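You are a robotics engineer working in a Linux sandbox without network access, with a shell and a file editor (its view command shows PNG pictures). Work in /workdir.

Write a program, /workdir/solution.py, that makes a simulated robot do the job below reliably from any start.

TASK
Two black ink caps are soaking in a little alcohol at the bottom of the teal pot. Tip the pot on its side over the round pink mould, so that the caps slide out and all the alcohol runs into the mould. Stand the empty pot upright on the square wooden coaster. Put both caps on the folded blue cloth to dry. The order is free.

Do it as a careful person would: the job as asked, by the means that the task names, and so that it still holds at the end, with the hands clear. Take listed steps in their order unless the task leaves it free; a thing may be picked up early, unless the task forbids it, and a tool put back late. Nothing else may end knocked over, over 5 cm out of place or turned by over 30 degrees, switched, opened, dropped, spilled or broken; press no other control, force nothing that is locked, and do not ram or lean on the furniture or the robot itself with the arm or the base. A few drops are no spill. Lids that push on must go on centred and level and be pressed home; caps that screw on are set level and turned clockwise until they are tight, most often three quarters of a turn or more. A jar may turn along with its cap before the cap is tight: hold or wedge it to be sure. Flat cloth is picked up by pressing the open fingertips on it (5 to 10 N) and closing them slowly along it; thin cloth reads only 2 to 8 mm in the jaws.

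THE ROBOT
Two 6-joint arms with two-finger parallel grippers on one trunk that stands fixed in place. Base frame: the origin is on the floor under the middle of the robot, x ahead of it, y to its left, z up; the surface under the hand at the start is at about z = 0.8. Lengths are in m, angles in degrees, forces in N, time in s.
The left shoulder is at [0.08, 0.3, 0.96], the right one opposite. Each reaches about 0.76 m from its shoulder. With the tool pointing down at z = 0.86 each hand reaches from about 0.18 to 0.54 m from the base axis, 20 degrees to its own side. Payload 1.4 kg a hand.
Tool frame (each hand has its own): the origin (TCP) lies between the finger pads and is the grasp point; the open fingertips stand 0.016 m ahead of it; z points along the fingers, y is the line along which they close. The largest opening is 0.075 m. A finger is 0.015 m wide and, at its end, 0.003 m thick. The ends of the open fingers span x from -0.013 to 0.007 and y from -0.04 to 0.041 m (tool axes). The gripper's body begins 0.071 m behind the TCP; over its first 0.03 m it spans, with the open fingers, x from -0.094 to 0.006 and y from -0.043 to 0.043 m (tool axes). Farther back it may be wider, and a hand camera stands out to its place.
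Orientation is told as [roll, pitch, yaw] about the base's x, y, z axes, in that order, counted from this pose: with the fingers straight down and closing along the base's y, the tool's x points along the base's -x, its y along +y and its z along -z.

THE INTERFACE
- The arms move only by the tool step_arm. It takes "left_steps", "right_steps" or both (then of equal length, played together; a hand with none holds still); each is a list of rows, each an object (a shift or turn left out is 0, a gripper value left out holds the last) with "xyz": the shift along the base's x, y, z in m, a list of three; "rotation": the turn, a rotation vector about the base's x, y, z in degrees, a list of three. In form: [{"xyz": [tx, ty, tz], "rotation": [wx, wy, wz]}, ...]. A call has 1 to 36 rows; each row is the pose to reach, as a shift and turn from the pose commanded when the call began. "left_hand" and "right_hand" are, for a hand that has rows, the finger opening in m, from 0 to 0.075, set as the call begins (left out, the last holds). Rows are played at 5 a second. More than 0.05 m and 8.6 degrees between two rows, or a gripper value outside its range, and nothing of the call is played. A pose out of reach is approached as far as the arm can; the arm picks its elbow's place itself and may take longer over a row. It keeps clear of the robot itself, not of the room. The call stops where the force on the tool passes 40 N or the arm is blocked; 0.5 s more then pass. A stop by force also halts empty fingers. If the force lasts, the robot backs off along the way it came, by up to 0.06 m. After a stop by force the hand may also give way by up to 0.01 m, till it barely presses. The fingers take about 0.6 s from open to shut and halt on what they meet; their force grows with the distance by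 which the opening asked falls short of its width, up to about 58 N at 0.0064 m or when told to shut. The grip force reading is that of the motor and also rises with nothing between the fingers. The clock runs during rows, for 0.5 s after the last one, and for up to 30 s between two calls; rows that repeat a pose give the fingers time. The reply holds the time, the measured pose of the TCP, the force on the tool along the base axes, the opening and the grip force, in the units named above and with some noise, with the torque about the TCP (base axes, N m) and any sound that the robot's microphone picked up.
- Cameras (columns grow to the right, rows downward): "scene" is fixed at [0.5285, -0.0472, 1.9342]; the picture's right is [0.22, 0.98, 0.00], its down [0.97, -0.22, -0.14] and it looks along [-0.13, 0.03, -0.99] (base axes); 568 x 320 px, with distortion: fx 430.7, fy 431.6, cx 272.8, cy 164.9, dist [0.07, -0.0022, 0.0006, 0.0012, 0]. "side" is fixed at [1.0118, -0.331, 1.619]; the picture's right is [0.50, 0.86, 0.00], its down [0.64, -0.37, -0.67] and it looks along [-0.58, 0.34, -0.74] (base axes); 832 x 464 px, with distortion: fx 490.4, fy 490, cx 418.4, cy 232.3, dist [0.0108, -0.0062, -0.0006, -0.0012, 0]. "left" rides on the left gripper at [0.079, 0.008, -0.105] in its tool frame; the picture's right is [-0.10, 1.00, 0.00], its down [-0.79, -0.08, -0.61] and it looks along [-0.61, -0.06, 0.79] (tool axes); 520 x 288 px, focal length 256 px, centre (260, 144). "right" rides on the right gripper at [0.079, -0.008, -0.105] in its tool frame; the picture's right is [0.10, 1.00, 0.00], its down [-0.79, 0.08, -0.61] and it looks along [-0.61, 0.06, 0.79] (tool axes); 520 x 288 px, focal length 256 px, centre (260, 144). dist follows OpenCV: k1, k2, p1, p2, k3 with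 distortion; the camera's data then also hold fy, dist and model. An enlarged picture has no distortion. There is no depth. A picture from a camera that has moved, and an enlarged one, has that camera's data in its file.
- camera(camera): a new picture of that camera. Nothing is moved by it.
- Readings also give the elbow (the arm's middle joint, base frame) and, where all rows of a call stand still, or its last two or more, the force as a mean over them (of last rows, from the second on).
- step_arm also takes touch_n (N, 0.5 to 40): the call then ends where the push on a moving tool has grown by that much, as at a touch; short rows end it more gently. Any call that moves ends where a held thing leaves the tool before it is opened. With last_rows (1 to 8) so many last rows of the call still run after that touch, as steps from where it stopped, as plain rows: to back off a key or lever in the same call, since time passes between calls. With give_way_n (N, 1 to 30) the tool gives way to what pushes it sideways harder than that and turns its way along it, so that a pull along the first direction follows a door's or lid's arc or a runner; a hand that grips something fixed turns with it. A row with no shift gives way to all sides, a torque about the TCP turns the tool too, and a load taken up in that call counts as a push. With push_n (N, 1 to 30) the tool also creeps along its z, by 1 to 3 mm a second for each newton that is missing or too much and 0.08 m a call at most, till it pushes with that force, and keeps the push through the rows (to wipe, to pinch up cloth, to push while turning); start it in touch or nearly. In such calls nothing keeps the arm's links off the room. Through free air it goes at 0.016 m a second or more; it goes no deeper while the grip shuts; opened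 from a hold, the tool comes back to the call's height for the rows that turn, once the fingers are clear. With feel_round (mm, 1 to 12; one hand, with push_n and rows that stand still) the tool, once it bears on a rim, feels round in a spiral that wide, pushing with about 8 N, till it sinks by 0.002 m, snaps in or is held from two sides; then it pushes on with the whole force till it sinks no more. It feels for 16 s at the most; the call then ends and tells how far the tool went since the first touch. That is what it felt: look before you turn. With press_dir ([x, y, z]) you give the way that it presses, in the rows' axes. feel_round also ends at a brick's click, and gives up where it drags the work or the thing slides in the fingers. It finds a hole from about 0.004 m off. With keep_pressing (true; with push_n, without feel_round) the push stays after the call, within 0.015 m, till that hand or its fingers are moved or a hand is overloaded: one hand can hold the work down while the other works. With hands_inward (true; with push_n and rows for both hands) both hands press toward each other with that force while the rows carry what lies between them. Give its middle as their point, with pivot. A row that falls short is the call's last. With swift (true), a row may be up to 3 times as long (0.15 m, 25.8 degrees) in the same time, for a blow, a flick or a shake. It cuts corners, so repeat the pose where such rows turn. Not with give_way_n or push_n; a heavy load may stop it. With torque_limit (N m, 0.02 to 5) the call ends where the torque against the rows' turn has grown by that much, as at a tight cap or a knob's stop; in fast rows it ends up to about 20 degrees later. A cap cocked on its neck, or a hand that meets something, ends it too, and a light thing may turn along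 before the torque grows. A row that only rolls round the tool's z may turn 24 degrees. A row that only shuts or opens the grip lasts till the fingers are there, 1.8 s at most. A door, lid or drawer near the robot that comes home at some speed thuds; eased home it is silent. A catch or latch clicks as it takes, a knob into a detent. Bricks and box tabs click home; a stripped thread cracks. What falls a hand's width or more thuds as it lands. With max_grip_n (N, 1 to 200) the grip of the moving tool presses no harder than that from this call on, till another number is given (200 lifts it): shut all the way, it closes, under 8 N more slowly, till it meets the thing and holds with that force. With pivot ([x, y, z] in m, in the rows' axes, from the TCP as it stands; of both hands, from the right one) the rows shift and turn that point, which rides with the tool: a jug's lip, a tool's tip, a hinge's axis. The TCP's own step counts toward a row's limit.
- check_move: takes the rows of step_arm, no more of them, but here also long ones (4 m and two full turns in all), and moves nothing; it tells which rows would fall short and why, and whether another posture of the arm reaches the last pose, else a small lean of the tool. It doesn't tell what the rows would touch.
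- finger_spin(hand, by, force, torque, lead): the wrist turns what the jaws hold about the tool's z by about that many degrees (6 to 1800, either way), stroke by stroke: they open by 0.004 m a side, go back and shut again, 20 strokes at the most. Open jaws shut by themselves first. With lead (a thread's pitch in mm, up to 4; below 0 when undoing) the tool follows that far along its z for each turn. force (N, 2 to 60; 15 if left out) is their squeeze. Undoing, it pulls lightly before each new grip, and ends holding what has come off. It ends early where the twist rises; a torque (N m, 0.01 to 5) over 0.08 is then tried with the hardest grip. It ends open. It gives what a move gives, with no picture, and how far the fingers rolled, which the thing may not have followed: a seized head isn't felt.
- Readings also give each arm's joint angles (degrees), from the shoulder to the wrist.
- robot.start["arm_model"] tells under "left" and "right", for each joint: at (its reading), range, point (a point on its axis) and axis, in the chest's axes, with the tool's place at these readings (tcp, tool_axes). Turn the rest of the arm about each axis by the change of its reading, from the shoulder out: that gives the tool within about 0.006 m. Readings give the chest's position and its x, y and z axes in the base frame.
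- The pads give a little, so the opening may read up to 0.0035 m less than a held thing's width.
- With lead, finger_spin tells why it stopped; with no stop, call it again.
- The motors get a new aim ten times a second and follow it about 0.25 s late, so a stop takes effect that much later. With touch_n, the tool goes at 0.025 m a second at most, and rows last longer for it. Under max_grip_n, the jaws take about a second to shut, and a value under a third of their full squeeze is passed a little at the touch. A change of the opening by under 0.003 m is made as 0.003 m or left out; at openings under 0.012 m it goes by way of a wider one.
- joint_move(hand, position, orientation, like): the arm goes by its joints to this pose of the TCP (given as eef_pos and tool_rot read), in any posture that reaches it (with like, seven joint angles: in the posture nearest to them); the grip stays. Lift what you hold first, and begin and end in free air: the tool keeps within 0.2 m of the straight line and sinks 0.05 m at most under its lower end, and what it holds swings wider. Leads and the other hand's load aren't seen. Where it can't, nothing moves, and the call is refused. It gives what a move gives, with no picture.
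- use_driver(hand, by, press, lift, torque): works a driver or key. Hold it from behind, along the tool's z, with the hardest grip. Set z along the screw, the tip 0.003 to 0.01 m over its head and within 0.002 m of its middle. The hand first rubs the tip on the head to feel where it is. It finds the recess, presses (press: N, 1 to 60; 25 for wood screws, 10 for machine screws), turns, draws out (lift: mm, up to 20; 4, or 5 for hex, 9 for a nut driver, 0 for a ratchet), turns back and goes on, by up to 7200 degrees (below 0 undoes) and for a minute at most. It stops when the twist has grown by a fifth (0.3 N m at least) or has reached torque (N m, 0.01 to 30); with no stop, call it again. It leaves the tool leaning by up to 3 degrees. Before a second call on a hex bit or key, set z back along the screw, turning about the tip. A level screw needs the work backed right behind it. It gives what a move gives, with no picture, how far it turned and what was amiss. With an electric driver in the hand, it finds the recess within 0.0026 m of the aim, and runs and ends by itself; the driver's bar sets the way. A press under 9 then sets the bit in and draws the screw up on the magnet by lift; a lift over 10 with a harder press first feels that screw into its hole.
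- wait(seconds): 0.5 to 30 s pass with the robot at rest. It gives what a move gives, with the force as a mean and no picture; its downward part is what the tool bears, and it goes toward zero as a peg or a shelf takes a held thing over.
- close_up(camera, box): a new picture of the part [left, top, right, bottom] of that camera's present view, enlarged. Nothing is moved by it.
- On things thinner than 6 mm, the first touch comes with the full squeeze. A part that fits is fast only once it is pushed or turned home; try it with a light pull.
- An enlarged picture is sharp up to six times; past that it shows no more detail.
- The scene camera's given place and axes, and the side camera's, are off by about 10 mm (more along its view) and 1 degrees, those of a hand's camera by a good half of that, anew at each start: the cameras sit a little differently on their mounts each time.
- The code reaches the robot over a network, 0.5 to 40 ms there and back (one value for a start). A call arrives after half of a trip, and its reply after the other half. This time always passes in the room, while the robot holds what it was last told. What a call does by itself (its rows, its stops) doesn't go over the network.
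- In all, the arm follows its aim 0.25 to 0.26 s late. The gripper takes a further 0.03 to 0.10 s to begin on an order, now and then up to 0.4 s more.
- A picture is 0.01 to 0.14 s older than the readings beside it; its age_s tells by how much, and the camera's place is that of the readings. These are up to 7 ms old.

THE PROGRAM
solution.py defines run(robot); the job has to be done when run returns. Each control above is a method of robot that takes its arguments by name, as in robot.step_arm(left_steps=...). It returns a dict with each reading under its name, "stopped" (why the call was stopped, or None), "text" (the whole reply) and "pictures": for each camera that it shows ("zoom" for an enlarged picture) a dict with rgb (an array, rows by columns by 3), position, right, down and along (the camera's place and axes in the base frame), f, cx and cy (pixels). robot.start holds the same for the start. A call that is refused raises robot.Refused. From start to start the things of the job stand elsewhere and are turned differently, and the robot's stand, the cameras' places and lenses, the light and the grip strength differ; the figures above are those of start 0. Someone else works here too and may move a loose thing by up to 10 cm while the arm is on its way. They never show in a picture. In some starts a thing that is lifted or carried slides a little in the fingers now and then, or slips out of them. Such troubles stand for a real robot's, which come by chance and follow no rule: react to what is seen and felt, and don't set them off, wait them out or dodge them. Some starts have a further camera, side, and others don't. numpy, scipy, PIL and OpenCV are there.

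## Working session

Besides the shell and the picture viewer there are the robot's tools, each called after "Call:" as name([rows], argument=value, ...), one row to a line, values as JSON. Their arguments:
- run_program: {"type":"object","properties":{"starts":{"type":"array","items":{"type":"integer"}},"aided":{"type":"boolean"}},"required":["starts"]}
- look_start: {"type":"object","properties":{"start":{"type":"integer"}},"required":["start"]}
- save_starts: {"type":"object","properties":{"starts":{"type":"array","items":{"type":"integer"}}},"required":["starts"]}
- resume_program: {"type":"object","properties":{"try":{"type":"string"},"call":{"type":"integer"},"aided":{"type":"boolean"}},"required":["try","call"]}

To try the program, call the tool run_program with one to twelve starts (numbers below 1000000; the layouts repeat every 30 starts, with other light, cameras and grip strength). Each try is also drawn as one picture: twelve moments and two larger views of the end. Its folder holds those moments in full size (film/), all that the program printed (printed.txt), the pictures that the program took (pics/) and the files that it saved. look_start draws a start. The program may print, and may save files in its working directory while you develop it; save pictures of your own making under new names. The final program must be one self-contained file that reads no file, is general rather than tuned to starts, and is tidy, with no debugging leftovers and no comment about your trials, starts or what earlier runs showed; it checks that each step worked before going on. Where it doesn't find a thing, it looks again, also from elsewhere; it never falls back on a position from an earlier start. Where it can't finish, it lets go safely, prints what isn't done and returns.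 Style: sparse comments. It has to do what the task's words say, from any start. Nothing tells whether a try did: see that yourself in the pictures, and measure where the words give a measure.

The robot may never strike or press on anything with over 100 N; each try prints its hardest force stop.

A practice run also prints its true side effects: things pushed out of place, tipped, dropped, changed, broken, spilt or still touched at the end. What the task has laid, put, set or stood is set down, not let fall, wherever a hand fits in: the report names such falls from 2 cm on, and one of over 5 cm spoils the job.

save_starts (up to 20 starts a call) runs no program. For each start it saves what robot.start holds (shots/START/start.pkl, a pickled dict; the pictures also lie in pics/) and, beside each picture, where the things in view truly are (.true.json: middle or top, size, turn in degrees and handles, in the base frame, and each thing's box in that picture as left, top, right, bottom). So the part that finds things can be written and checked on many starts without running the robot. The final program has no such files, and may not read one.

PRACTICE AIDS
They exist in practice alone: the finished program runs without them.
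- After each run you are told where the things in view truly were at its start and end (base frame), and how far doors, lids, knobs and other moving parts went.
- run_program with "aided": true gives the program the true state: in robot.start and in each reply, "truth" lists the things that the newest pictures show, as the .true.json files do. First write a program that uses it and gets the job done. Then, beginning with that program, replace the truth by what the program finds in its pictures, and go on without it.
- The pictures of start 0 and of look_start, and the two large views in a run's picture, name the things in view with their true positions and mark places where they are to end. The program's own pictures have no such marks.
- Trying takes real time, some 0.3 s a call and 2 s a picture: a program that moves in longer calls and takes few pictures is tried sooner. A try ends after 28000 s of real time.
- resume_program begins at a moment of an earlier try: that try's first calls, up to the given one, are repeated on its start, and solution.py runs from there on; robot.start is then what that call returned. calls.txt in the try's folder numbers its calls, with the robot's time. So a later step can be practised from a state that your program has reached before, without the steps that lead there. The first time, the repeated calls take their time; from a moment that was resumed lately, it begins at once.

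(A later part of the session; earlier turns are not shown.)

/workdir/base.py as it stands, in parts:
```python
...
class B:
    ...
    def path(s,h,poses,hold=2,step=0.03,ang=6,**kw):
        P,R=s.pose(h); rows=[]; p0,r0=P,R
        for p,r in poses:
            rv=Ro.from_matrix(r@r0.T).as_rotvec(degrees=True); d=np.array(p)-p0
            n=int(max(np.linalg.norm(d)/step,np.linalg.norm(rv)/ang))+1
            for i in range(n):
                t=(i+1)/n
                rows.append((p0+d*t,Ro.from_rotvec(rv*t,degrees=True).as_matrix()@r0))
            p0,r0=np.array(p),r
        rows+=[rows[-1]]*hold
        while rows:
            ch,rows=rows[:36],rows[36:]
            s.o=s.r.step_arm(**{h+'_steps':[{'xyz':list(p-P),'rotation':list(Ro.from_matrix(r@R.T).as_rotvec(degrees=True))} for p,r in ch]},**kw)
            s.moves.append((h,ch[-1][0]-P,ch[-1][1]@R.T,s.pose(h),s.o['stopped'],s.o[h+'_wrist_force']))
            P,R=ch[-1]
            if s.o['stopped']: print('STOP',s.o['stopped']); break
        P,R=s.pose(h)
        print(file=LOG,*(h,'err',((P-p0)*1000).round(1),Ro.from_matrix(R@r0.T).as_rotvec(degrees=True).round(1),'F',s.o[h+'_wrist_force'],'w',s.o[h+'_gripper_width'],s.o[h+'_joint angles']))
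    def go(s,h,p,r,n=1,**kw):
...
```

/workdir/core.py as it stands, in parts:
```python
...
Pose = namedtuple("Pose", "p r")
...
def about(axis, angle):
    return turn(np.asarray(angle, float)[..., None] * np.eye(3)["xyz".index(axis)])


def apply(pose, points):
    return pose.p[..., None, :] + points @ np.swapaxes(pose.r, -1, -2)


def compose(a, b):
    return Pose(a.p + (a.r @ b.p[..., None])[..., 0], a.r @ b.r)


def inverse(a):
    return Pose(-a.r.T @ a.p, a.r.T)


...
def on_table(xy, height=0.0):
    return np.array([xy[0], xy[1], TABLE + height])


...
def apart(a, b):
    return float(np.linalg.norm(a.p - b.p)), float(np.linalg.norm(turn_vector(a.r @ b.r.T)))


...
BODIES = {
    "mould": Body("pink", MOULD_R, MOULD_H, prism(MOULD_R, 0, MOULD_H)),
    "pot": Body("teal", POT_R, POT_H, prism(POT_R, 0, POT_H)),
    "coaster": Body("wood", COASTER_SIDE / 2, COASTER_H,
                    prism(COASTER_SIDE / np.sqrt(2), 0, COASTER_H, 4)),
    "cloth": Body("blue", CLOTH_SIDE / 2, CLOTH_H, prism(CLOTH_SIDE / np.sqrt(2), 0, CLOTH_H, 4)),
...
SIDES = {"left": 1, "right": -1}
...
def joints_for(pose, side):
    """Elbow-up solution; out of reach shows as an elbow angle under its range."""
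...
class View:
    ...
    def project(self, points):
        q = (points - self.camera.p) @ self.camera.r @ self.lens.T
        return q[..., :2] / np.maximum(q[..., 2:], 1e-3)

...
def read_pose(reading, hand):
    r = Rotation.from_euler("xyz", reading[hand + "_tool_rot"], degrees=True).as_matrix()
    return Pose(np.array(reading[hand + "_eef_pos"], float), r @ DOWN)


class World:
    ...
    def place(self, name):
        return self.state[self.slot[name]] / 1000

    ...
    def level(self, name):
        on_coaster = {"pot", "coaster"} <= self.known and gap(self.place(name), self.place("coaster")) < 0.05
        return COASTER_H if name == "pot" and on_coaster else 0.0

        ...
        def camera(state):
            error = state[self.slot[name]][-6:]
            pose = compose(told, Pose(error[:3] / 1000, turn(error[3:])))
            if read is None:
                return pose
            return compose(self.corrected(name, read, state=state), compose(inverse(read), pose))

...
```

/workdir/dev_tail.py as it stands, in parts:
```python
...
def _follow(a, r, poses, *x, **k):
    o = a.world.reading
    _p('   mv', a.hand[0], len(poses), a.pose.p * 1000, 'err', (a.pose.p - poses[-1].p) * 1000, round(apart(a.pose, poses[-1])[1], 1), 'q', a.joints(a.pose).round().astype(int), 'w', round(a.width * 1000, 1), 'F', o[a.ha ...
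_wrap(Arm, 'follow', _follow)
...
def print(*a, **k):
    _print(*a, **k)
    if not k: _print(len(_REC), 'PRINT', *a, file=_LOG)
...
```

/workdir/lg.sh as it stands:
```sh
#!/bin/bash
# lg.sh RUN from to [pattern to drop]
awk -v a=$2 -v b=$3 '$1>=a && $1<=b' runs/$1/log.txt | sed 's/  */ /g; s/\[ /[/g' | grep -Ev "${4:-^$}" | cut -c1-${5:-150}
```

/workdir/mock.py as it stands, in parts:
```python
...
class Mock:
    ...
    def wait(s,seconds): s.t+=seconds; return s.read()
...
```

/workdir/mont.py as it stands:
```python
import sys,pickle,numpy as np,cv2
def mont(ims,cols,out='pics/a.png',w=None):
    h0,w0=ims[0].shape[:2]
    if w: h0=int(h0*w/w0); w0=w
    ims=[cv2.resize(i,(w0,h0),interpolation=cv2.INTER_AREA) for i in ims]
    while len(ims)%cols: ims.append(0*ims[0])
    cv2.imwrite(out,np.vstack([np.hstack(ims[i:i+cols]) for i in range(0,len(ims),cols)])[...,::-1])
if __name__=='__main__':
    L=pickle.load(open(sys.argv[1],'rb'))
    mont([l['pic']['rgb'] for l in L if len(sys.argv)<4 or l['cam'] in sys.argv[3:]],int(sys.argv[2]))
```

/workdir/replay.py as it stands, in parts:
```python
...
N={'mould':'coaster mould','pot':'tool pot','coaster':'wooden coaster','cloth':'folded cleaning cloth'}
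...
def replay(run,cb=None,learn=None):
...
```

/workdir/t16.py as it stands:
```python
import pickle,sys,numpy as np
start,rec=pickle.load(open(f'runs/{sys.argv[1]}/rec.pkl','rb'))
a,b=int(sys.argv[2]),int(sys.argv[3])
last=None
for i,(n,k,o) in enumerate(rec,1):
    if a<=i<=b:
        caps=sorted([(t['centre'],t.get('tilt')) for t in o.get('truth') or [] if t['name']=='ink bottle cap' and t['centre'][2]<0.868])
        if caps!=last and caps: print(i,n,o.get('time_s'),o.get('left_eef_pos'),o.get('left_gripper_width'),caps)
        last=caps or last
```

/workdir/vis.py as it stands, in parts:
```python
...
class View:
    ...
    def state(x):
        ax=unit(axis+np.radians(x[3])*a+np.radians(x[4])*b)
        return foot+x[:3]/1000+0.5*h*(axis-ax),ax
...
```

```bash
cd /workdir && ./lg.sh 012_start12 84 104 'look' 170;  python3 t16.py 012_start12 84 106 | cut -c1-150; ./lg.sh 012_start12 134 146 'qual' 170; ./lg.sh 012_start12 195 202 'qual' 170
```

```text
84 hold True p [2.6 0.6 59.8] r [0.2 -0.8 -0.1] tilt 71.6 (70, array([-14.6, 6.6, 3.2]), [0.799, 0.9])
85 mv r 1 [529.9 141.4 863. ] err [1.2 0.6 1.6] 0.8 q [37 62 50 33 9 96] w 67.3 F [-7.7, -5.4, -2.6]
86 mv r 1 [530.6 137.7 860. ] err [-0.3 0.1 -0.7] 0.7 q [35 63 49 33 15 100] w 67.3 F [-7.4, -4.6, -2.6]
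87 hold True p [2.7 0.4 59.8] r [0.3 -0.5 0.3] tilt 85.6 (84, array([-15.3, 5.9, 3.5]), [0.818, 0.896])
88 mv r 1 [534. 134.9 864.2] err [3.1 1.4 3.7] 1.0 q [33 65 49 31 24 100] w 67.3 F [0.6, 1.1, -1.1]
89 mv r 1 [531.4 134.4 862.1] err [0.6 1. 1.6] 0.4 q [33 65 49 31 25 100] w 67.3 F [5.5, 4.3, -0.9]
90 mv r 1 [530.4 128. 853.9] err [-1.6 -0.3 -5.5] 0.5 q [30 68 48 29 35 100] w 67.3 F [-3.2, -0.4, -1.4]
91 hold True p [2.9 0.4 59.6] r [0.3 -0.9 0.3] tilt 102.0 (100, array([-15. , 5.9, 4.8]), [0.816, 0.897])
92 mv r 1 [531.8 128.7 856.1] err [-0.2 0.3 -3.3] 0.3 q [30 68 48 29 35 101] w 67.3 F [-1.6, -1.0, -2.4]
93 mv r 1 [537.2 126.1 873.6] err [2.6 1.7 3.8] 0.8 q [29 69 47 28 41 106] w 67.3 F [-8.8, -4.1, -1.7]
94 mv r 1 [533.9 123.5 864.9] err [-0.7 -0.9 -4.9] 0.5 q [29 69 49 27 42 106] w 67.3 F [3.5, 1.8, -1.7]
95 mv r 1 [533.3 123.1 864.5] err [-1.3 -1.3 -5.3] 0.8 q [29 69 49 27 42 106] w 67.3 F [-4.8, -1.0, -2.5]
96 mv r 1 [537.8 124.4 886.1] err [1.6 2.6 10.5] 1.3 q [28 69 46 28 46 109] w 67.3 F [-8.9, -2.9, -1.4]
97 hold True p [2.2 -0.1 59.5] r [0.6 -0.8 0.3] tilt 114.4 (113, array([-13.4, 5.3, 4. ]), [0.845, 0.941])
98 SOUND heard: thud
98 mv r 1 [533.8 120.8 870.2] err [-1.7 -0.5 -5.6] 0.9 q [28 69 49 26 46 110] w 67.3 F [3.5, 1.4, -1.9]
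99 mv r 1 [536.6 121.2 876.5] err [1.1 -0.1 0.7] 0.3 q [28 69 48 26 47 110] w 67.3 F [-5.2, -2.4, -0.8]
100 mv r 1 [538.1 120.2 886.4] err [1.8 1.3 5.6] 1.4 q [27 72 44 27 52 110] w 67.3 F [-10.0, -2.4, -0.8]
101 mv r 1 [535.5 119. 882.7] err [-0.7 0.1 1.9] 0.4 q [27 72 44 29 51 110] w 67.3 F [-10.9, -4.3, -0.4]
102 mv r 1 [537.6 117.2 886.3] err [1. 0.8 -2. ] 0.6 q [26 74 40 28 56 110] w 67.3 F [-9.4, -3.3, -0.7]
103 hold True p [2.6 0. 59.5] r [0.8 0. 0.3] tilt 121.9 (121, array([-12.9, 4.9, 4. ]), [0.845, 0.947])
104 mv r 1 [538.8 115. 898.8] err [1.5 0.7 0.4] 0.5 q [26 75 42 19 63 112] w 67.3 F [-1.5, 0.2, -0.7]
84 camera None None None [([0.533, 0.164, 0.828], 86)]
85 step_arm 132.8 [0.2907, 0.4572, 1.0268] 0.075 [([0.536, 0.165, 0.836], 92)]
86 step_arm 135.0 [0.2907, 0.4571, 1.0268] 0.075 [([0.535, 0.164, 0.837], 97)]
88 step_arm 137.4 [0.2907, 0.4571, 1.0268] 0.075 [([0.536, 0.163, 0.845], 104)]
89 step_arm 138.6 [0.2907, 0.4571, 1.0268] 0.075 [([0.533, 0.162, 0.843], 104)]
90 step_arm 140.9 [0.2907, 0.4571, 1.0268] 0.075 [([0.529, 0.157, 0.84], 112)]
92 step_arm 142.1 [0.2907, 0.4571, 1.0268] 0.075 [([0.531, 0.158, 0.842], 112)]
93 step_arm 144.3 [0.2907, 0.4571, 1.0268] 0.075 [([0.536, 0.157, 0.865], 119)]
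94 step_arm 145.4 [0.2907, 0.4571, 1.0268] 0.075 [([0.533, 0.153, 0.855], 123)]
95 step_arm 146.6 [0.2907, 0.4571, 1.0268] 0.075 [([0.532, 0.153, 0.855], 123)]
98 step_arm 149.6 [0.2907, 0.4571, 1.0269] 0.075 [([0.541, 0.132, 0.854], 129)]
99 step_arm 150.7 [0.2907, 0.4571, 1.0269] 0.075 [([0.545, 0.13, 0.86], 129)]
101 step_arm 153.4 [0.2907, 0.4571, 1.0269] 0.075 [([0.547, 0.117, 0.86], 137)]
102 step_arm 155.1 [0.2907, 0.4571, 1.0269] 0.075 [([0.551, 0.101, 0.813], 105)]
103 camera None None None [([0.536, 0.073, 0.813], 105), ([0.551, 0.101, 0.813], 105)]
134 mv r 1 [480.2 -183.2 892.6] err [1.2 0.8 2.6] 0.4 q [15 10 140 -34 1 0] w 75.0 F [3.4, 0.2, -1.0]
135 mv r 1 [457.8 -190.7 896.7] err [-2.1 -1. -1.6] 0.4 q [14 4 145 -33 2 0] w 75.0 F [1.2, 0.9, -2.0]
136 mv r 12 [405. -211.9 1005.6] err [-2.4 0.5 3.4] 0.9 q [14 11 87 64 2 -6] w 75.0 F [-4.7, 0.6, -2.2]
137 look right pot:0.88[-8.8 6. ] coaster:0.71[-9.7 6.5] mould:0.94[-13.3 11.1]
138 mv r 7 [285.6 -450.7 978.6] err [5.6 -0.7 -1.4] 0.7 q [-33 10 94 76 0 -4] w 75.0 F [0.5, -1.1, -0.9]
139 mv l 11 [529.6 123.7 925.3] err [14.6 -3.6 10.5] 4.2 q [-21 57 31 78 -4 19] w 75.0 F [-13.1, 6.1, -4.1]
140 surprise pot 151 False 0.34 [37.4 -84. 2. -0.3 -1.9]
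140 surprise coaster 226 False 0.46 [34. -56.9 13.9 -4.3 -2. ]
140 look left 
141 mv l 6 [494.9 115.6 905.1] err [-12.3 5.3 -9.7] 4.3 q [-22 57 37 80 0 -12] w 75.0 F [-10.0, 4.5, -2.8]
142 surprise coaster 35 False 0.39 [21.6 -24.2 -0.1 -0.3 -0.9]
142 surprise mould 68 False 0.86 [8.3 -4.7 11.4 -1. -1. ]
142 look left 
142 caps mould [] of [[0.536, 0.073, 0.813], [0.551, 0.101, 0.813]]
143 mv l 8 [415.8 328. 965.4] err [-1.8 -2.6 -4. ] 0.8 q [-3 19 86 68 4 47] w 75.0 F [5.4, -0.9, 2.0]
144 look left cloth:0.45[-20.6 10.2] mould:0.74[-13.6 11.1]
145 mv l 11 [416.3 304.9 973.9] err [0.2 2.7 4.5] 1.2 q [7 19 84 71 -4 -42] w 75.0 F [-0.7, -0.9, 0.6]
146 look left cloth:0.45[-22.4 8.5]
146 caps cloth [] of [[0.536, 0.073, 0.813], [0.551, 0.101, 0.813]]
195 mv l 9 [518.6 126.6 917.3] err [4.1 -0.5 2.6] 1.6 q [-21 57 34 79 -4 18] w 74.7 F [-4.2, 2.4, -2.5]
196 surprise coaster 109 False 0.49 [19.4 -32.4 7.1 -2.3 -1.2]
196 surprise pot 163 False 0.45 [22.6 -54.4 9.9 -0.3 -2.3]
196 look left 
197 mv l 6 [502.5 111.6 919.1] err [-4.1 1.4 4.3] 1.2 q [-22 56 35 80 1 -12] w 74.7 F [-12.0, 6.1, -2.9]
198 surprise coaster 91 False 0.41 [30.5 -31.1 0.4 -0.6 -1.6]
198 surprise mould 208 False 0.87 [12.5 -6.7 15.7 -1.2 -1.7]
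198 look left 
198 caps mould ['[546, 69, 814, 104, 105] true 105 d [9.9 -4.3 0.6]'] of [[0.536, 0.073, 0.813], [0.464, 0.33, 0.829]]
198 == cap take 339.6
198 pick cost 12.9 room 4.6 open 0.024 [-16. 47. 80. 26. -37. 50.] zrow [-0.69, 0.0, -0.72]
199 mv l 9 [534.4 120.4 864.4] err [2.6 -1.5 5.1] 1.6 q [-13 40 83 32 -37 54] w 74.7 F [0.4, 0.4, 2.5]
200 mv l 1 [528.3 122. 851.1] err [-3.5 0.1 -8.2] 0.9 q [-12 41 83 33 -38 54] w 74.7 F [-3.3, 0.5, 0.2]
201 mv l 1 [531.6 122.5 857. ] err [-0.2 0.6 -2.3] 0.5 q [-12 41 82 34 -38 55] w 74.7 F [-5.5, 0.1, -0.9]
202 look left pot:0.40[-7.2 6.3] coaster:0.42[-7.5 5.9] mould:0.49[-13.9 10.6]
202 PRINT Setback: the cap is not where it was.
202 == recover
```

```bash
cd /workdir && cat > t20.py <<'E'
from core import *
import pickle,glob,sys
rows=[]
for d in sorted(glob.glob('runs/01[1-9]_*')):
    st,R=pickle.load(open(d+'/rec.pkl','rb')); last=st
    def cam(p): return Pose(np.array(p['position']),np.array([p['right'],p['down'],p['along']]).T)
    rel={h:compose(inverse(read_pose(st,h)),cam(st['pictures'][h])) for h in SIDES}
    for i,(n,k,o) in enumerate(R,1):
        if n=='camera' and k['camera'] in SIDES:
            h=k['camera']; p=o['pictures'][h]
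            a,b=apart(compose(read_pose(last,h),rel[h]),cam(p))
            rows.append((a*1000,b,d[5:],i,p.get('age_s'),round(joints_for(read_pose(last,h),SIDES[h])[2])))
        elif n!='camera': last=o
rows.sort(reverse=True)
for r in rows[:25]: print(round(r[0],1),round(r[1],2),*r[2:])
print(len(rows),np.percentile([r[0] for r in rows],[50,80,90,95,99]),np.percentile([r[1] for r in rows],[50,80,90,95,99]))
print([ (round(r[0],1),round(r[1],2),r[3],r[4]) for r in rows if r[2]=='012_start12' and r[3] in(140,142,196,198,213,215,232,234)])
E
python3 t20.py
```

```text
2.0 0.18 011_start8 12 0.043 86
1.7 0.27 011_start6 12 0.049 74
1.7 0.33 011_start6 141 0.055 58
1.7 0.1 012_start19 12 0.098 72
1.7 0.09 011_start7 192 0.039 55
1.7 0.09 012_start12 12 0.067 59
1.6 0.15 012_start13 184 0.038 36
1.6 0.04 012_start19 67 0.101 108
1.6 0.31 011_start6 190 0.05 57
1.5 0.03 012_start19 57 0.096 108
1.5 0.09 011_start9 171 0.035 62
1.5 0.05 012_start19 73 0.101 108
1.5 0.07 011_start10 342 0.039 63
1.5 0.08 012_start12 269 0.068 97
1.4 0.12 011_start6 17 0.044 73
1.4 0.12 011_start6 16 0.028 73
1.4 0.05 011_start9 12 0.05 70
1.4 0.12 012_start20 171 0.015 103
1.4 0.06 011_start4 73 0.032 105
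1.4 0.06 011_start4 67 0.029 105
1.4 0.05 011_start4 58 0.037 105
1.4 0.13 012_start19 17 0.103 79
1.4 0.13 012_start19 16 0.101 79
1.4 0.06 011_start10 138 0.055 77
1.4 0.11 012_start12 249 0.087 60
748 [0.59121665 0.89580764 1.13748872 1.27840015 1.60851524] [0.0804543  0.11788591 0.15293418 0.18016256 0.26206079]
[(0.9, 0.19, 140, 0.085), (0.6, 0.22, 196, 0.081), (0.6, 0.09, 213, 0.088), (0.3, 0.06, 142, 0.081), (0.3, 0.07, 198, 0.091), (0.2, 0.1, 234, 0.091), (0.2, 0.07, 215, 0.073), (0.2, 0.15, 232, 0.092)]
```

```bash
cd /workdir && cat > t21.py <<'E'
from replay import *
from mont import mont
ims=[]
want=[int(x) for x in sys.argv[2:]]
def cb(w,i,c,v,seen,T,o):
    if i in want:
        print(i,w.reading[c+'_joint angles'],joints_for(read_pose(w.reading,c),SIDES[c]),w.state[w.slot[c]][:6],w.reading[c+'_wrist_force'])
        im=v.rgb.copy()
        for n in BODIES:
            P=Pose(on_table(w.place(n),w.level(n)),about('z',T[N[n]]['yaw']))
            px=v.project(apply(P,BODIES[n].points))
            cv2.polylines(im,[cv2.convexHull(px.astype(np.int32))],True,(0,255,0),1)
        ims.append(im)
replay(sys.argv[1],cb)
mont(ims,2)
E
python3 t21.py 012_start12 140 142 196 198 242 246
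```

```text
140 [23.1, 57.0, 0.0, 30.8, 72.7, 87.3, -20.2] [-23.1  57.   30.9  72.7  -2.7  20.2] [ 2.1  0.3  0.4  5.2 -0.8 -1.5] [-13.1, 6.1, -4.1]
142 [23.9, 56.6, 0.0, 36.3, 75.1, 90.7, 10.6] [-23.9  56.7  36.3  75.1   0.6 -10.6] [ 2.1  0.3  0.4  5.2 -0.8 -1.5] [-10.0, 4.5, -2.8]
196 [22.9, 56.2, 0.0, 33.6, 73.6, 86.8, -19.9] [-22.9  56.   33.9  73.5  -3.2  19.9] [ 1.9  0.9 -0.3  5.4 -0.5 -2.2] [-4.2, 2.4, -2.5]
198 [24.3, 55.1, 0.0, 35.4, 74.5, 91.6, 10.0] [-24.2  55.1  35.3  74.4   1.6 -10. ] [ 1.9  0.9 -0.3  5.4 -0.5 -2.2] [-12.0, 6.1, -2.9]
242 [19.8, 32.0, 0.0, 61.9, 66.9, 81.2, 45.2] [-19.9  32.   61.9  66.9  -8.8 -45.3] [ 1.7  1.1 -0.9  5.9 -0.4 -2.2] [-4.3, 1.2, -1.8]
246 [27.9, 51.7, 0.0, 41.6, 71.2, 94.2, 23.3] [-27.9  51.6  41.8  71.    4.2 -23.3] [ 1.8  1.2 -0.9  5.9 -0.3 -2.2] [-5.0, 2.8, -1.0]
```

View /workdir/pics/a.png

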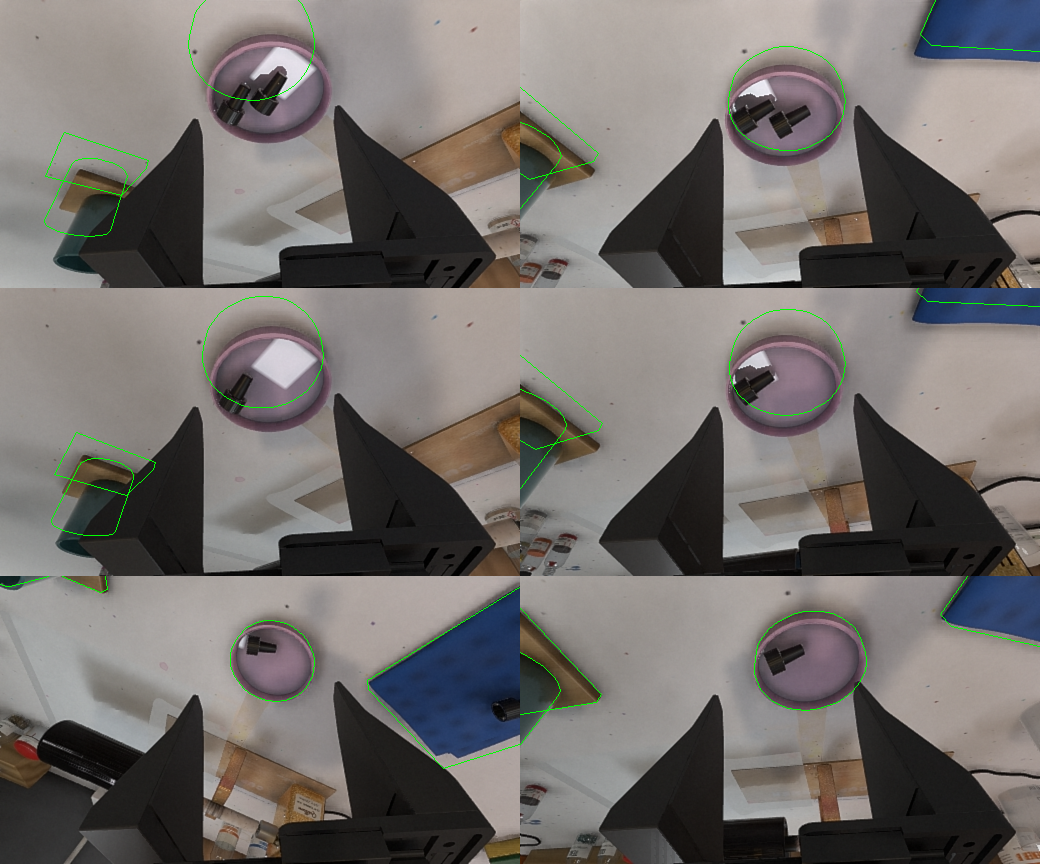

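```bash
cd /workdir && python3 - <<'E'
import pickle,glob,re,numpy as np
st,R=pickle.load(open('runs/012_start12/rec.pkl','rb'))
print([ (j['range'],j['at']) for j in st['arm_model']['left']['joints']] if 'joints' in st['arm_model']['left'] else st['arm_model']['left'])
for d in sorted(glob.glob('runs/01[0-9]_*')):
    L=[re.sub(r'\[ +','[',re.sub(' +',' ',l.rstrip())) for l in open(d+'/log.txt')]
    q={}
    for l in L:
        m=re.search(r'mv (\w) .* q \[(.*?)\]',l)
        if m: q[m[1]]=[int(x) for x in m[2].split()]; h=m[1]
        m=re.search(r'(\d+) look (l|r)(?:eft|ight) (.*)',l)
        if m and m[2] in q and q[m[2]][2]<45 and int(m[1])<300: print(d[5:],m[1],m[2],q[m[2]],m[3][:70])
        m=re.search(r'(\d+) hold .*array\((.*?)\)',l)
        if m and q[h][2]<40: print(d[5:],m[1],'hold',h,q[h],m[2])
E
```

```text
{'at': [-0.32, 26.51, 0.0, 93.41, 59.63, 90.23, -0.34], 'range': [[-148.0, 173.0], [-88.0, 118.0], [0.0, 0.0], [2.0, 175.0], [-88.0, 88.0], [2.0, 178.0], [-118.0, 118.0]], 'point': [[0.06, 0.3, -0.0409], [0.08, 0.3001, 0.0], [0.08, 0.3001, 0.0], [0.1978, 0.3008, 0.2363], [0.4401, 0.3021, 0.1661], [0.4802, 0.3024, 0.0924], [0.4409, 0.3023, 0.0568]], 'axis': [[0.0, 0.0, -1.0], [-0.0057, 1.0, 0.0], [0.0, 0.0, 0.0], [-0.0057, 1.0, 0.0], [-0.0057, 1.0, 0.0], [1.0, 0.0057, 0.0079], [-0.0079, -0.0041, 1.0]], 'slides': [False, False, False, False, False, False, False], 'tcp': [0.398, 0.3028, -0.0746], 'tool_axes': [[-1.0, 0.0002, -0.0079], [0.0002, 1.0, 0.0041], [0.0079, 0.0041, -1.0]]}
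011_start6 88 hold r [34, 67, 39, 68, 27, 91] [0.5, -9.6, 2.2]
011_start7 22 r [39, 53, 34, 75, 1, -1] cloth:0.41[7.8 4.8] mould:0.91[3.3 3.2] pot:0.59[5.6 1.4]
011_start7 26 r [24, 57, 38, 71, 29, 71] pot:0.51[9.9 4. ] mould:0.80[5.8 6.3]
011_start7 30 r [55, 57, 39, 70, -29, -72] mould:0.91[7.3 8.5]
011_start7 85 hold r [47, 68, 38, 49, -28, -79] [5.2, 13.7, 2.8]
011_start7 88 hold r [51, 72, 36, 48, -41, -90] [3.9, 13.1, 2.4]
011_start7 93 hold r [53, 75, 35, 48, -51, -101] [4.1, 12.9, 2.6]
011_start7 97 hold r [55, 75, 39, 40, -65, -107] [3.7, 12.2, 2.3]
011_start7 136 l [-23, 53, 41, 78, -6, 37] coaster:0.39[7.4 10. ] pot:0.56[7.7 9.7] mould:0.81[3.7 11.7]
011_start7 138 l [-26, 55, 41, 78, 5, -36] mould:0.84[3.6 11.7]
011_start7 187 l [-23, 54, 39, 80, -6, 36] coaster:0.36[7.5 11. ] mould:0.80[3.1 12.1] pot:0.51[8.1 9.6]
011_start7 189 l [-26, 53, 44, 76, 5, -35] mould:0.89[3.1 12. ]
011_start8 231 l [12, 55, 36, 87, -1, -25] cloth:0.31[-4.6 -5.2]
012_start12 152 l [-24, 52, 42, 76, -5, 25] mould:0.89[-13.1 10.3]
012_start12 154 l [-26, 52, 42, 76, 3, -25] coaster:0.35[-8.4 5.5] mould:0.90[-13.1 10.3]
012_start12 213 l [-21, 55, 37, 78, -3, 17] pot:0.56[9.6 -29.4]
012_start12 232 l [-21, 53, 40, 76, -3, 18] coaster:0.52[-7.3 5.5] pot:0.56[-5.4 3.8] mould:0.86[-13.8 10.3]
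012_start12 244 l [-24, 52, 43, 76, -5, 25] mould:0.86[-13.4 10.1]
012_start12 246 l [-26, 53, 41, 77, 4, -26] coaster:0.34[-7.3 5.3] mould:0.84[-13.4 10.1]
012_start13 97 hold r [17, 75, 39, 62, 60, 96] [-4.4, -1.9, -2.3]
012_start13 184 l [-46, 59, 36, 79, 21, 104] mould:0.72[-1.4 -0. ]
012_start13 190 l [-42, 59, 44, 69, 32, -37] mould:0.84[-1.7 0.2]
012_start17 128 l [-34, 52, 43, 76, -4, 26] mould:0.85[12.6 -2.2] pot:0.31[9.7 -0.6] coaster:0.42[9.2 -2.3]
012_start17 130 l [-36, 52, 43, 76, 4, -26] mould:0.84[12.5 -2.3]
012_start17 168 l [-34, 52, 42, 76, -5, 25] coaster:0.43[11.3 -4.1] mould:0.86[12.7 -3.1] pot:0.34[11.5 -2.3]
012_start17 170 l [-36, 52, 43, 76, 4, -25] mould:0.84[12.8 -3.2]
012_start18 26 r [26, 53, 41, 72, 23, 62] coaster:0.40[13.6 6.3] pot:0.51[12.8 6.1] mould:0.83[7.8 8.4]
012_start18 91 hold r [55, 73, 39, 52, -51, -101] [3.8, 16.1, 1.2]
012_start18 95 hold r [56, 76, 37, 52, -60, -102] [4.6, 15. , 1.5]
012_start20 22 r [37, 51, 39, 70, 6, 7] cloth:0.60[-1. 4.4] pot:0.51[0.4 4.8] mould:0.90[1.6 5.8]
012_start20 26 r [24, 55, 41, 69, 29, 72] mould:0.90[1.4 4.7]
012_start20 30 r [56, 56, 40, 70, -29, -71] mould:0.93[0.9 4. ]
012_start20 90 hold r [55, 76, 38, 50, -60, -105] [-6.3, -3.7, 3. ]
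```

```bash
cd /workdir && ls runs/012_start12/film; python3 - <<'E'
import pickle
st,R=pickle.load(open('/workdir/runs/012_start12/rec.pkl','rb'))
for i in (138,139,141,143,195,197,212,214,231,233,243,245):
    o=R[i-1][2]; print(i,o['time_s'],o['left_joint angles'],o['left_elbow'],o['left_wrist_force'],o['left_moment'],len(R[i-1][1].get('left_steps',[])))
print(R[138][2]['text'][:900])
E
cat > exp1.py <<'E'
_run0=run
def run(robot):
    import pickle
    out=[]
    for cam in ('side','scene','left'):
        out.append(robot.camera(camera=cam)['pictures'][cam]['rgb'])
    r=robot.wait(seconds=3); print(r['left_joint angles'],r['left_wrist_force'])
    out.append(robot.camera(camera='left')['pictures']['left']['rgb'])
    pickle.dump(out,open('exp.pkl','wb'))
E
cp solution.py solution_dev.py; cat core.py exp1.py > solution.py
```

```text
00_0s.png
01_20s.png
02_48s.png
03_88s.png
04_113s.png
05_151s.png
06_200s.png
07_287s.png
08_367s.png
09_430s.png
10_498s.png
11_537s.png
138 216.6 [-46.4, -11.0, 0.0, 106.9, 71.6, 53.6, -103.1] [0.0391, 0.2779, 1.219] [-1.9, -0.6, -0.8] [-0.03, -0.05, -0.02] 0
139 221.6 [23.1, 57.0, 0.0, 30.8, 72.7, 87.3, -20.2] [0.282, 0.205, 1.1041] [-13.1, 6.1, -4.1] [-0.18, -0.34, -0.05] 22
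141 225.1 [23.9, 56.6, 0.0, 36.3, 75.1, 90.7, 10.6] [0.2798, 0.2021, 1.1049] [-10.0, 4.5, -2.8] [-0.1, -0.12, -0.03] 12
143 232.7 [4.7, 18.3, 0.0, 86.0, 63.2, 94.9, -48.4] [0.1632, 0.2921, 1.2109] [5.4, -0.9, 2.0] [-0.04, 0.03, -0.02] 16
195 336.0 [22.9, 56.2, 0.0, 33.6, 73.6, 86.8, -19.9] [0.2801, 0.2071, 1.1071] [-4.2, 2.4, -2.5] [-0.06, -0.14, 0.02] 18
197 339.6 [24.3, 55.1, 0.0, 35.4, 74.5, 91.6, 10.0] [0.276, 0.2031, 1.1109] [-12.0, 6.1, -2.9] [-0.08, -0.05, -0.06] 12
212 372.8 [23.0, 54.2, 0.0, 37.2, 72.5, 87.5, -19.8] [0.2761, 0.208, 1.1141] [-10.9, 4.5, -3.1] [0.02, -0.07, 0.11] 21
214 376.1 [24.2, 55.7, 0.0, 36.0, 73.0, 92.1, 9.7] [0.2772, 0.203, 1.1089] [-9.6, 5.4, -3.5] [-0.06, -0.05, -0.01] 10
231 413.8 [23.0, 52.4, 0.0, 40.1, 70.3, 87.3, -20.8] [0.2711, 0.2111, 1.121] [-11.2, 4.7, -2.3] [-0.06, -0.04, 0.05] 20
233 417.4 [24.2, 55.1, 0.0, 35.9, 72.6, 91.8, 9.7] [0.276, 0.2029, 1.1111] [-12.3, 6.4, -4.5] [-0.02, -0.01, -0.04] 12
243 454.8 [25.7, 51.1, 0.0, 43.4, 70.1, 85.7, -27.0] [0.263, 0.2021, 1.126] [-7.4, 4.0, -2.7] [-0.05, -0.05, 0.0] 20
245 458.9 [27.9, 51.7, 0.0, 41.6, 71.2, 94.2, 23.3] [0.2609, 0.1939, 1.124] [-5.0, 2.8, -1.0] [-0.07, -0.02, -0.02] 16
time_s: 221.6
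left_eef_pos: [0.5457, 0.1005, 0.932]
left_tool_rot: [4.4, -19.1, -44.5]
left_wrist_force: [-13.1, 6.1, -4.1]
left_mean force: [-9.26, 4.21, -2.85]
left_moment: [-0.18, -0.34, -0.05]
left_gripper_width: 0.075
left_gripper_force: 0.1
left_joint angles: [23.1, 57.0, 0.0, 30.8, 72.7, 87.3, -20.2]
left_elbow: [0.282, 0.205, 1.1041]
right_eef_pos: [0.2907, -0.4572, 0.9793]
right_tool_rot: [0.6, -1.8, -30.3]
right_wrist_force: [1.6, -1.3, 0.1]
right_mean force: [1.12, -0.66, 0.12]
right_moment: [0.01, -0.06, 0.02]
right_gripper_width: 0.075
right_gripper_force: 0.0
right_joint angles: [-34.1, 9.5, 0.0, 94.1, 74.6, 89.3, -3.8]
right_elbow: [0.1131, -0.3359, 1.22]
left joints allow a turn about the tool's z of: [100.0, -140.0]
chest position: [-0.0001, -0.0, 0.9599]
chest axes: [[1.0, 0.0, 0.0], [0.0, 1.0, 0.0], [0.0, 0.0, 1.0]]
```

Call:
resume_program(try="012_start12", call=139, aided=true)

```text
start 12: the program ran to its end; ended at 225 s after 5 calls; force stops 0; side effects: none; picture: runs/013_start12/film.png
truly, at the start (base frame, m): tool pot middle [0.53, -0.05, 0.837], turned -90.0 degrees; coaster mould middle [0.556, 0.093, 0.807], turned -8.0 degrees; wooden coaster middle [0.52, -0.182, 0.806], turned -86.0 degrees; ink bottle cap middle [0.53, -0.063, 0.821], turned -90.0 degrees; folded cleaning cloth middle [0.477, 0.307, 0.81], turned 162.0 degrees; ink bottle cap middle [0.53, -0.037, 0.821], turned -90.0 degrees; ink bottle cap middle [0.665, -0.346, 0.873], turned -86.0 degrees; white ink bottle middle [0.665, -0.346, 0.843], turned -86.0 degrees; ink bottle cap middle [0.661, -0.401, 0.873], turned -71.0 degrees; mixing cup middle [0.665, 0.37, 0.833], turned -94.0 degrees; teal ink bottle middle [0.661, -0.401, 0.843], turned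 -71.0 degrees; ink bottle cap middle [0.661, -0.458, 0.873], turned -70.0 degrees; blue ink bottle middle [0.661, -0.458, 0.843], turned -70.0 degrees; mixing cup middle [0.675, 0.455, 0.833], turned -108.0 degrees; ink bottle cap middle [0.663, -0.519, 0.873], turned -89.0 degrees; purple ink bottle middle [0.663, -0.519, 0.843], turned -89.0 degrees
truly, at the end (base frame, m): tool pot middle [0.524, -0.179, 0.849], turned -103.0 degrees; coaster mould middle [0.556, 0.093, 0.807], turned -8.0 degrees; wooden coaster middle [0.52, -0.182, 0.806], turned -86.0 degrees; ink bottle cap middle [0.536, 0.073, 0.813], turned 21.0 degrees; folded cleaning cloth middle [0.477, 0.307, 0.81], turned 162.0 degrees; ink bottle cap middle [0.551, 0.101, 0.813], turned -160.0 degrees; drive socket middle [0.8, 0.203, 0.896], turned to 0.0 degrees (shut 0.0, open 360.0); cup turner middle [0.799, 0.133, 0.869], turned -90.0 degrees; turner switch middle [0.8, 0.254, 0.941], turned to -12.0 degrees (shut -12.0, open 12.0); mixing cup middle [0.665, 0.37, 0.833], turned -94.0 degrees; turner arm middle [0.8, 0.045, 0.896], turned 90.0 degrees; black tumbler middle [0.8, -0.065, 0.895], turned 90.0 degrees; parchment sheet middle [0.815, -0.111, 0.801], its own corners [[0.652, 0.072, 0.8], [0.674, -0.312, 0.805], [0.979, -0.294, 0.805], [0.956, 0.09, 0.8]], 100% lying open; mixing cup middle [0.675, 0.455, 0.833], turned -108.0 degrees; ink bottle cap middle [0.661, -0.458, 0.873], turned -70.0 degrees; ink bottle cap middle [0.661, -0.401, 0.873], turned -71.0 degrees
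truly, parts that move: drive socket turns from 0 (shut) to 360 (open) degrees: 0 at the start, 0 to 0 on the way, 0 at the end; turner switch turns from -12 (shut) to 12 (open) degrees: -12 at the start, -12 to -12 on the way, -12 at the end
[23.1, 57.7, 0.0, 30.4, 72.2, 87.3, -20.2] [-10.0, 5.4, -4.1]
```

```bash
cd /workdir && ls && wc -l src/*.py && cat src/d_arm.py
```

```text
D.pkl
base.py
build.py
capviews.pkl
core.py
cs.py
dev_tail.py
exp1.py
gv.py
kin.py
lg.sh
log.txt
mk
mm.sh
mock.py
mont.py
pics
plan.py
rec.pkl
replay.py
runs
shots
solution.py
solution_dev.py
src
src_v11
srch.py
start0
summ.py
t1.py
t10.py
t11.py
t12.py
t13.py
t14.py
t15.py
t16.py
t17.py
t18.py
t19.py
t2.py
t20.py
t21.py
t3.py
t4.py
t5.py
t6.py
t7.py
t8.py
t9.py
tab.py
vis.py
  178 src/a_head.py
  207 src/b_vision.py
   92 src/b_vision2.py
  192 src/c_world.py
  138 src/d_arm.py
  176 src/e_pot.py
  197 src/f_caps.py
  220 src/g_job.py
 1400 total


# ---------------------------------------------------------------- arm

CRUISE = 0.11


def attitudes(yaws, leans, sways):
    yaw, lean, sway = grid(yaws, leans, sways)
    return about("z", yaw) @ about("y", -lean) @ about("x", sway) @ DOWN


LOOKS = attitudes(np.arange(-180, 180, 10.0), np.arange(-30, 50, 8.0), np.arange(-56, 57, 8.0))


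class Arm:
    """Moves one hand; all poses are true ones, as far as the world knows the arm's errors."""

    def __init__(self, world, hand):
        self.world, self.hand, self.side = world, hand, SIDES[hand]
        self.held_width = None

    @property
    def pose(self):
        return self.world.corrected(self.hand, read_pose(self.world.reading, self.hand))

    @property
    def width(self):
        return self.world.reading[self.hand + "_gripper_width"]

    @property
    def holding(self):
        return self.held_width is not None and self.width > 0.4 * self.held_width

    def joints(self, pose):
        return joints_for(pose, self.side)

    def strain(self, pose):
        return penalty(slack(self.joints(pose)), 10, 3)

    def follow(self, poses, step=0.035, angle=7.0, **options):
        """Play straight pieces through the poses. Shifts count from the read pose, which keeps the sag out."""
        origin = read_pose(self.world.reading, self.hand)
        path = [origin]
        for pose in poses:
            start, end = path[-1], self.world.corrected(self.hand, pose, -1)
            distance, rotation = apart(start, end)
            count = int(max(distance / step, rotation / angle)) + 1
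            path += [between(start, end, (i + 1) / count) for i in range(count)]
        path = path[1:] + path[-1:] * 2
        for i in range(0, len(path), 36):
            rows = [{"xyz": (pose.p - origin.p).tolist(), "rotation": turn_vector(pose.r @ origin.r.T).tolist()}
                    for pose in path[i:i + 36]]
            reply = self.world.call("step_arm", **{self.hand + "_steps": rows}, **options)
            origin = path[i + len(rows) - 1]
            distance, rotation = apart(read_pose(reply, self.hand), origin)
            if self.held_width and not self.holding:
                self.held_width = None
                raise Setback(f"something slipped out of the {self.hand} hand")
            if reply["stopped"]:
                raise Setback(reply["stopped"])
            if "out of reach" in reply["text"] and (distance > 0.035 or rotation > 12):
                raise Setback(f"the {self.hand} arm fell short")

    def near(self, target, within):
        distance, rotation = apart(self.pose, target)
        return distance < within and rotation < 700 * within

    def settle(self, target, within=0.002, tries=4):
        """Correct what friction and load leave over."""
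        for _ in range(tries):
            if not self.near(target, within):
                self.follow([target])

    def creep(self, target, step=0.01, within=0.002, tries=4, give=np.inf):
        """Go straight, correcting on the way; held up from below by more than give, ease off and stop."""
        start, behind = self.pose, np.zeros(3)
        count = int(apart(start, target)[0] / step) + 1
        for i in range(1, count + tries + 1):
            aim = between(start, target, min(i / count, 1))
            if i > count and self.near(target, within):
                break
            self.follow([aim], step=0.005)
            behind += self.pose.p - aim.p
            if behind[2] > give:
                return self.follow([shifted(self.pose, behind)])

    def within_reach(self, pose):
        """The pose, leant forward as far as the arm needs."""
        across = np.cross(unit((pose.p - shoulder(self.side)) * [1, 1, 0]), UP)
        leans = np.arange(0, 41, 2.0)
        poses = Pose(np.tile(pose.p, (len(leans), 1)), turn(np.outer(leans, across)) @ pose.r)
        return pick(poses, (self.strain(poses) + leans / 5).argmin())

    def travel(self, target):
        """Go by the joints, over everything on the table."""
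        start, end = self.joints(self.pose), self.joints(target)
        path = forward(np.linspace(start, end, int(abs(end - start).max() / 10) + 2), self.side)
        lift = np.maximum(CRUISE - lowest(path), 0)
        self.follow([self.within_reach(shifted(pick(path, i), UP * lift[i])) for i in range(len(lift))] + [target])

    def glide(self, target):
        """Go level at the present height, the wrist turning the way that its joints allow."""
        start, end = self.pose, self.joints(target)
        for share in (0.25, 0.5, 0.75, 1.0):
            r = forward(self.joints(start) * (1 - share) + end * share, self.side).r
            self.follow([Pose(between(start, target, share).p, r)], step=0.02, angle=6)
        self.settle(target, 0.003)

    def withdraw(self):
        """Draw empty fingers back the way they point, then open them."""
        self.creep(shifted(self.pose, -0.045 * self.pose.r[:, 2]), step=0.016, within=0.01)
        self.fingers(OPEN)

    def fingers(self, width, force=200):
        self.held_width = None
        self.follow([self.pose] * 6, max_grip_n=force, **{self.hand + "_hand": width})

    def grip(self, force, widths):
        """Shut the fingers; True if they come to rest within one of the ranges."""
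        self.fingers(0.0, force)
        if any(least < self.width < most for least, most in widths):
            self.held_width = self.width
        return self.holding

    def facing(self, target, distance=0.29, wrist=(0, 0)):
        """A pose from which the hand's camera looks down on the target, with the wrist joints near a wish."""
        poses = Pose(target - LOOKS @ (LENS + distance * GAZE), LOOKS)
        cost = self.strain(poses) + penalty(lowest(poses), CRUISE, 0.006) + 5 * (1 + LOOKS[:, 2] @ GAZE)
        return pick(poses, (cost + np.square((self.joints(poses)[:, 4:] - wrist) / 25).sum(1)).argmin())

    def park(self, watching=None):
        spot = np.array([0.28, 0.45 * self.side, 0.98])
        if watching is None:
            return self.travel(Pose(spot, about("z", 30 * self.side) @ DOWN))
        poses = Pose(np.tile(spot + [0, 0, 0.04], (len(LOOKS), 1)), LOOKS)
        aim = (unit(watching - poses.p - LOOKS @ LENS) * (LOOKS @ GAZE)).sum(1)
        return self.travel(pick(poses, (self.strain(poses) - 60 * aim).argmin()))
```

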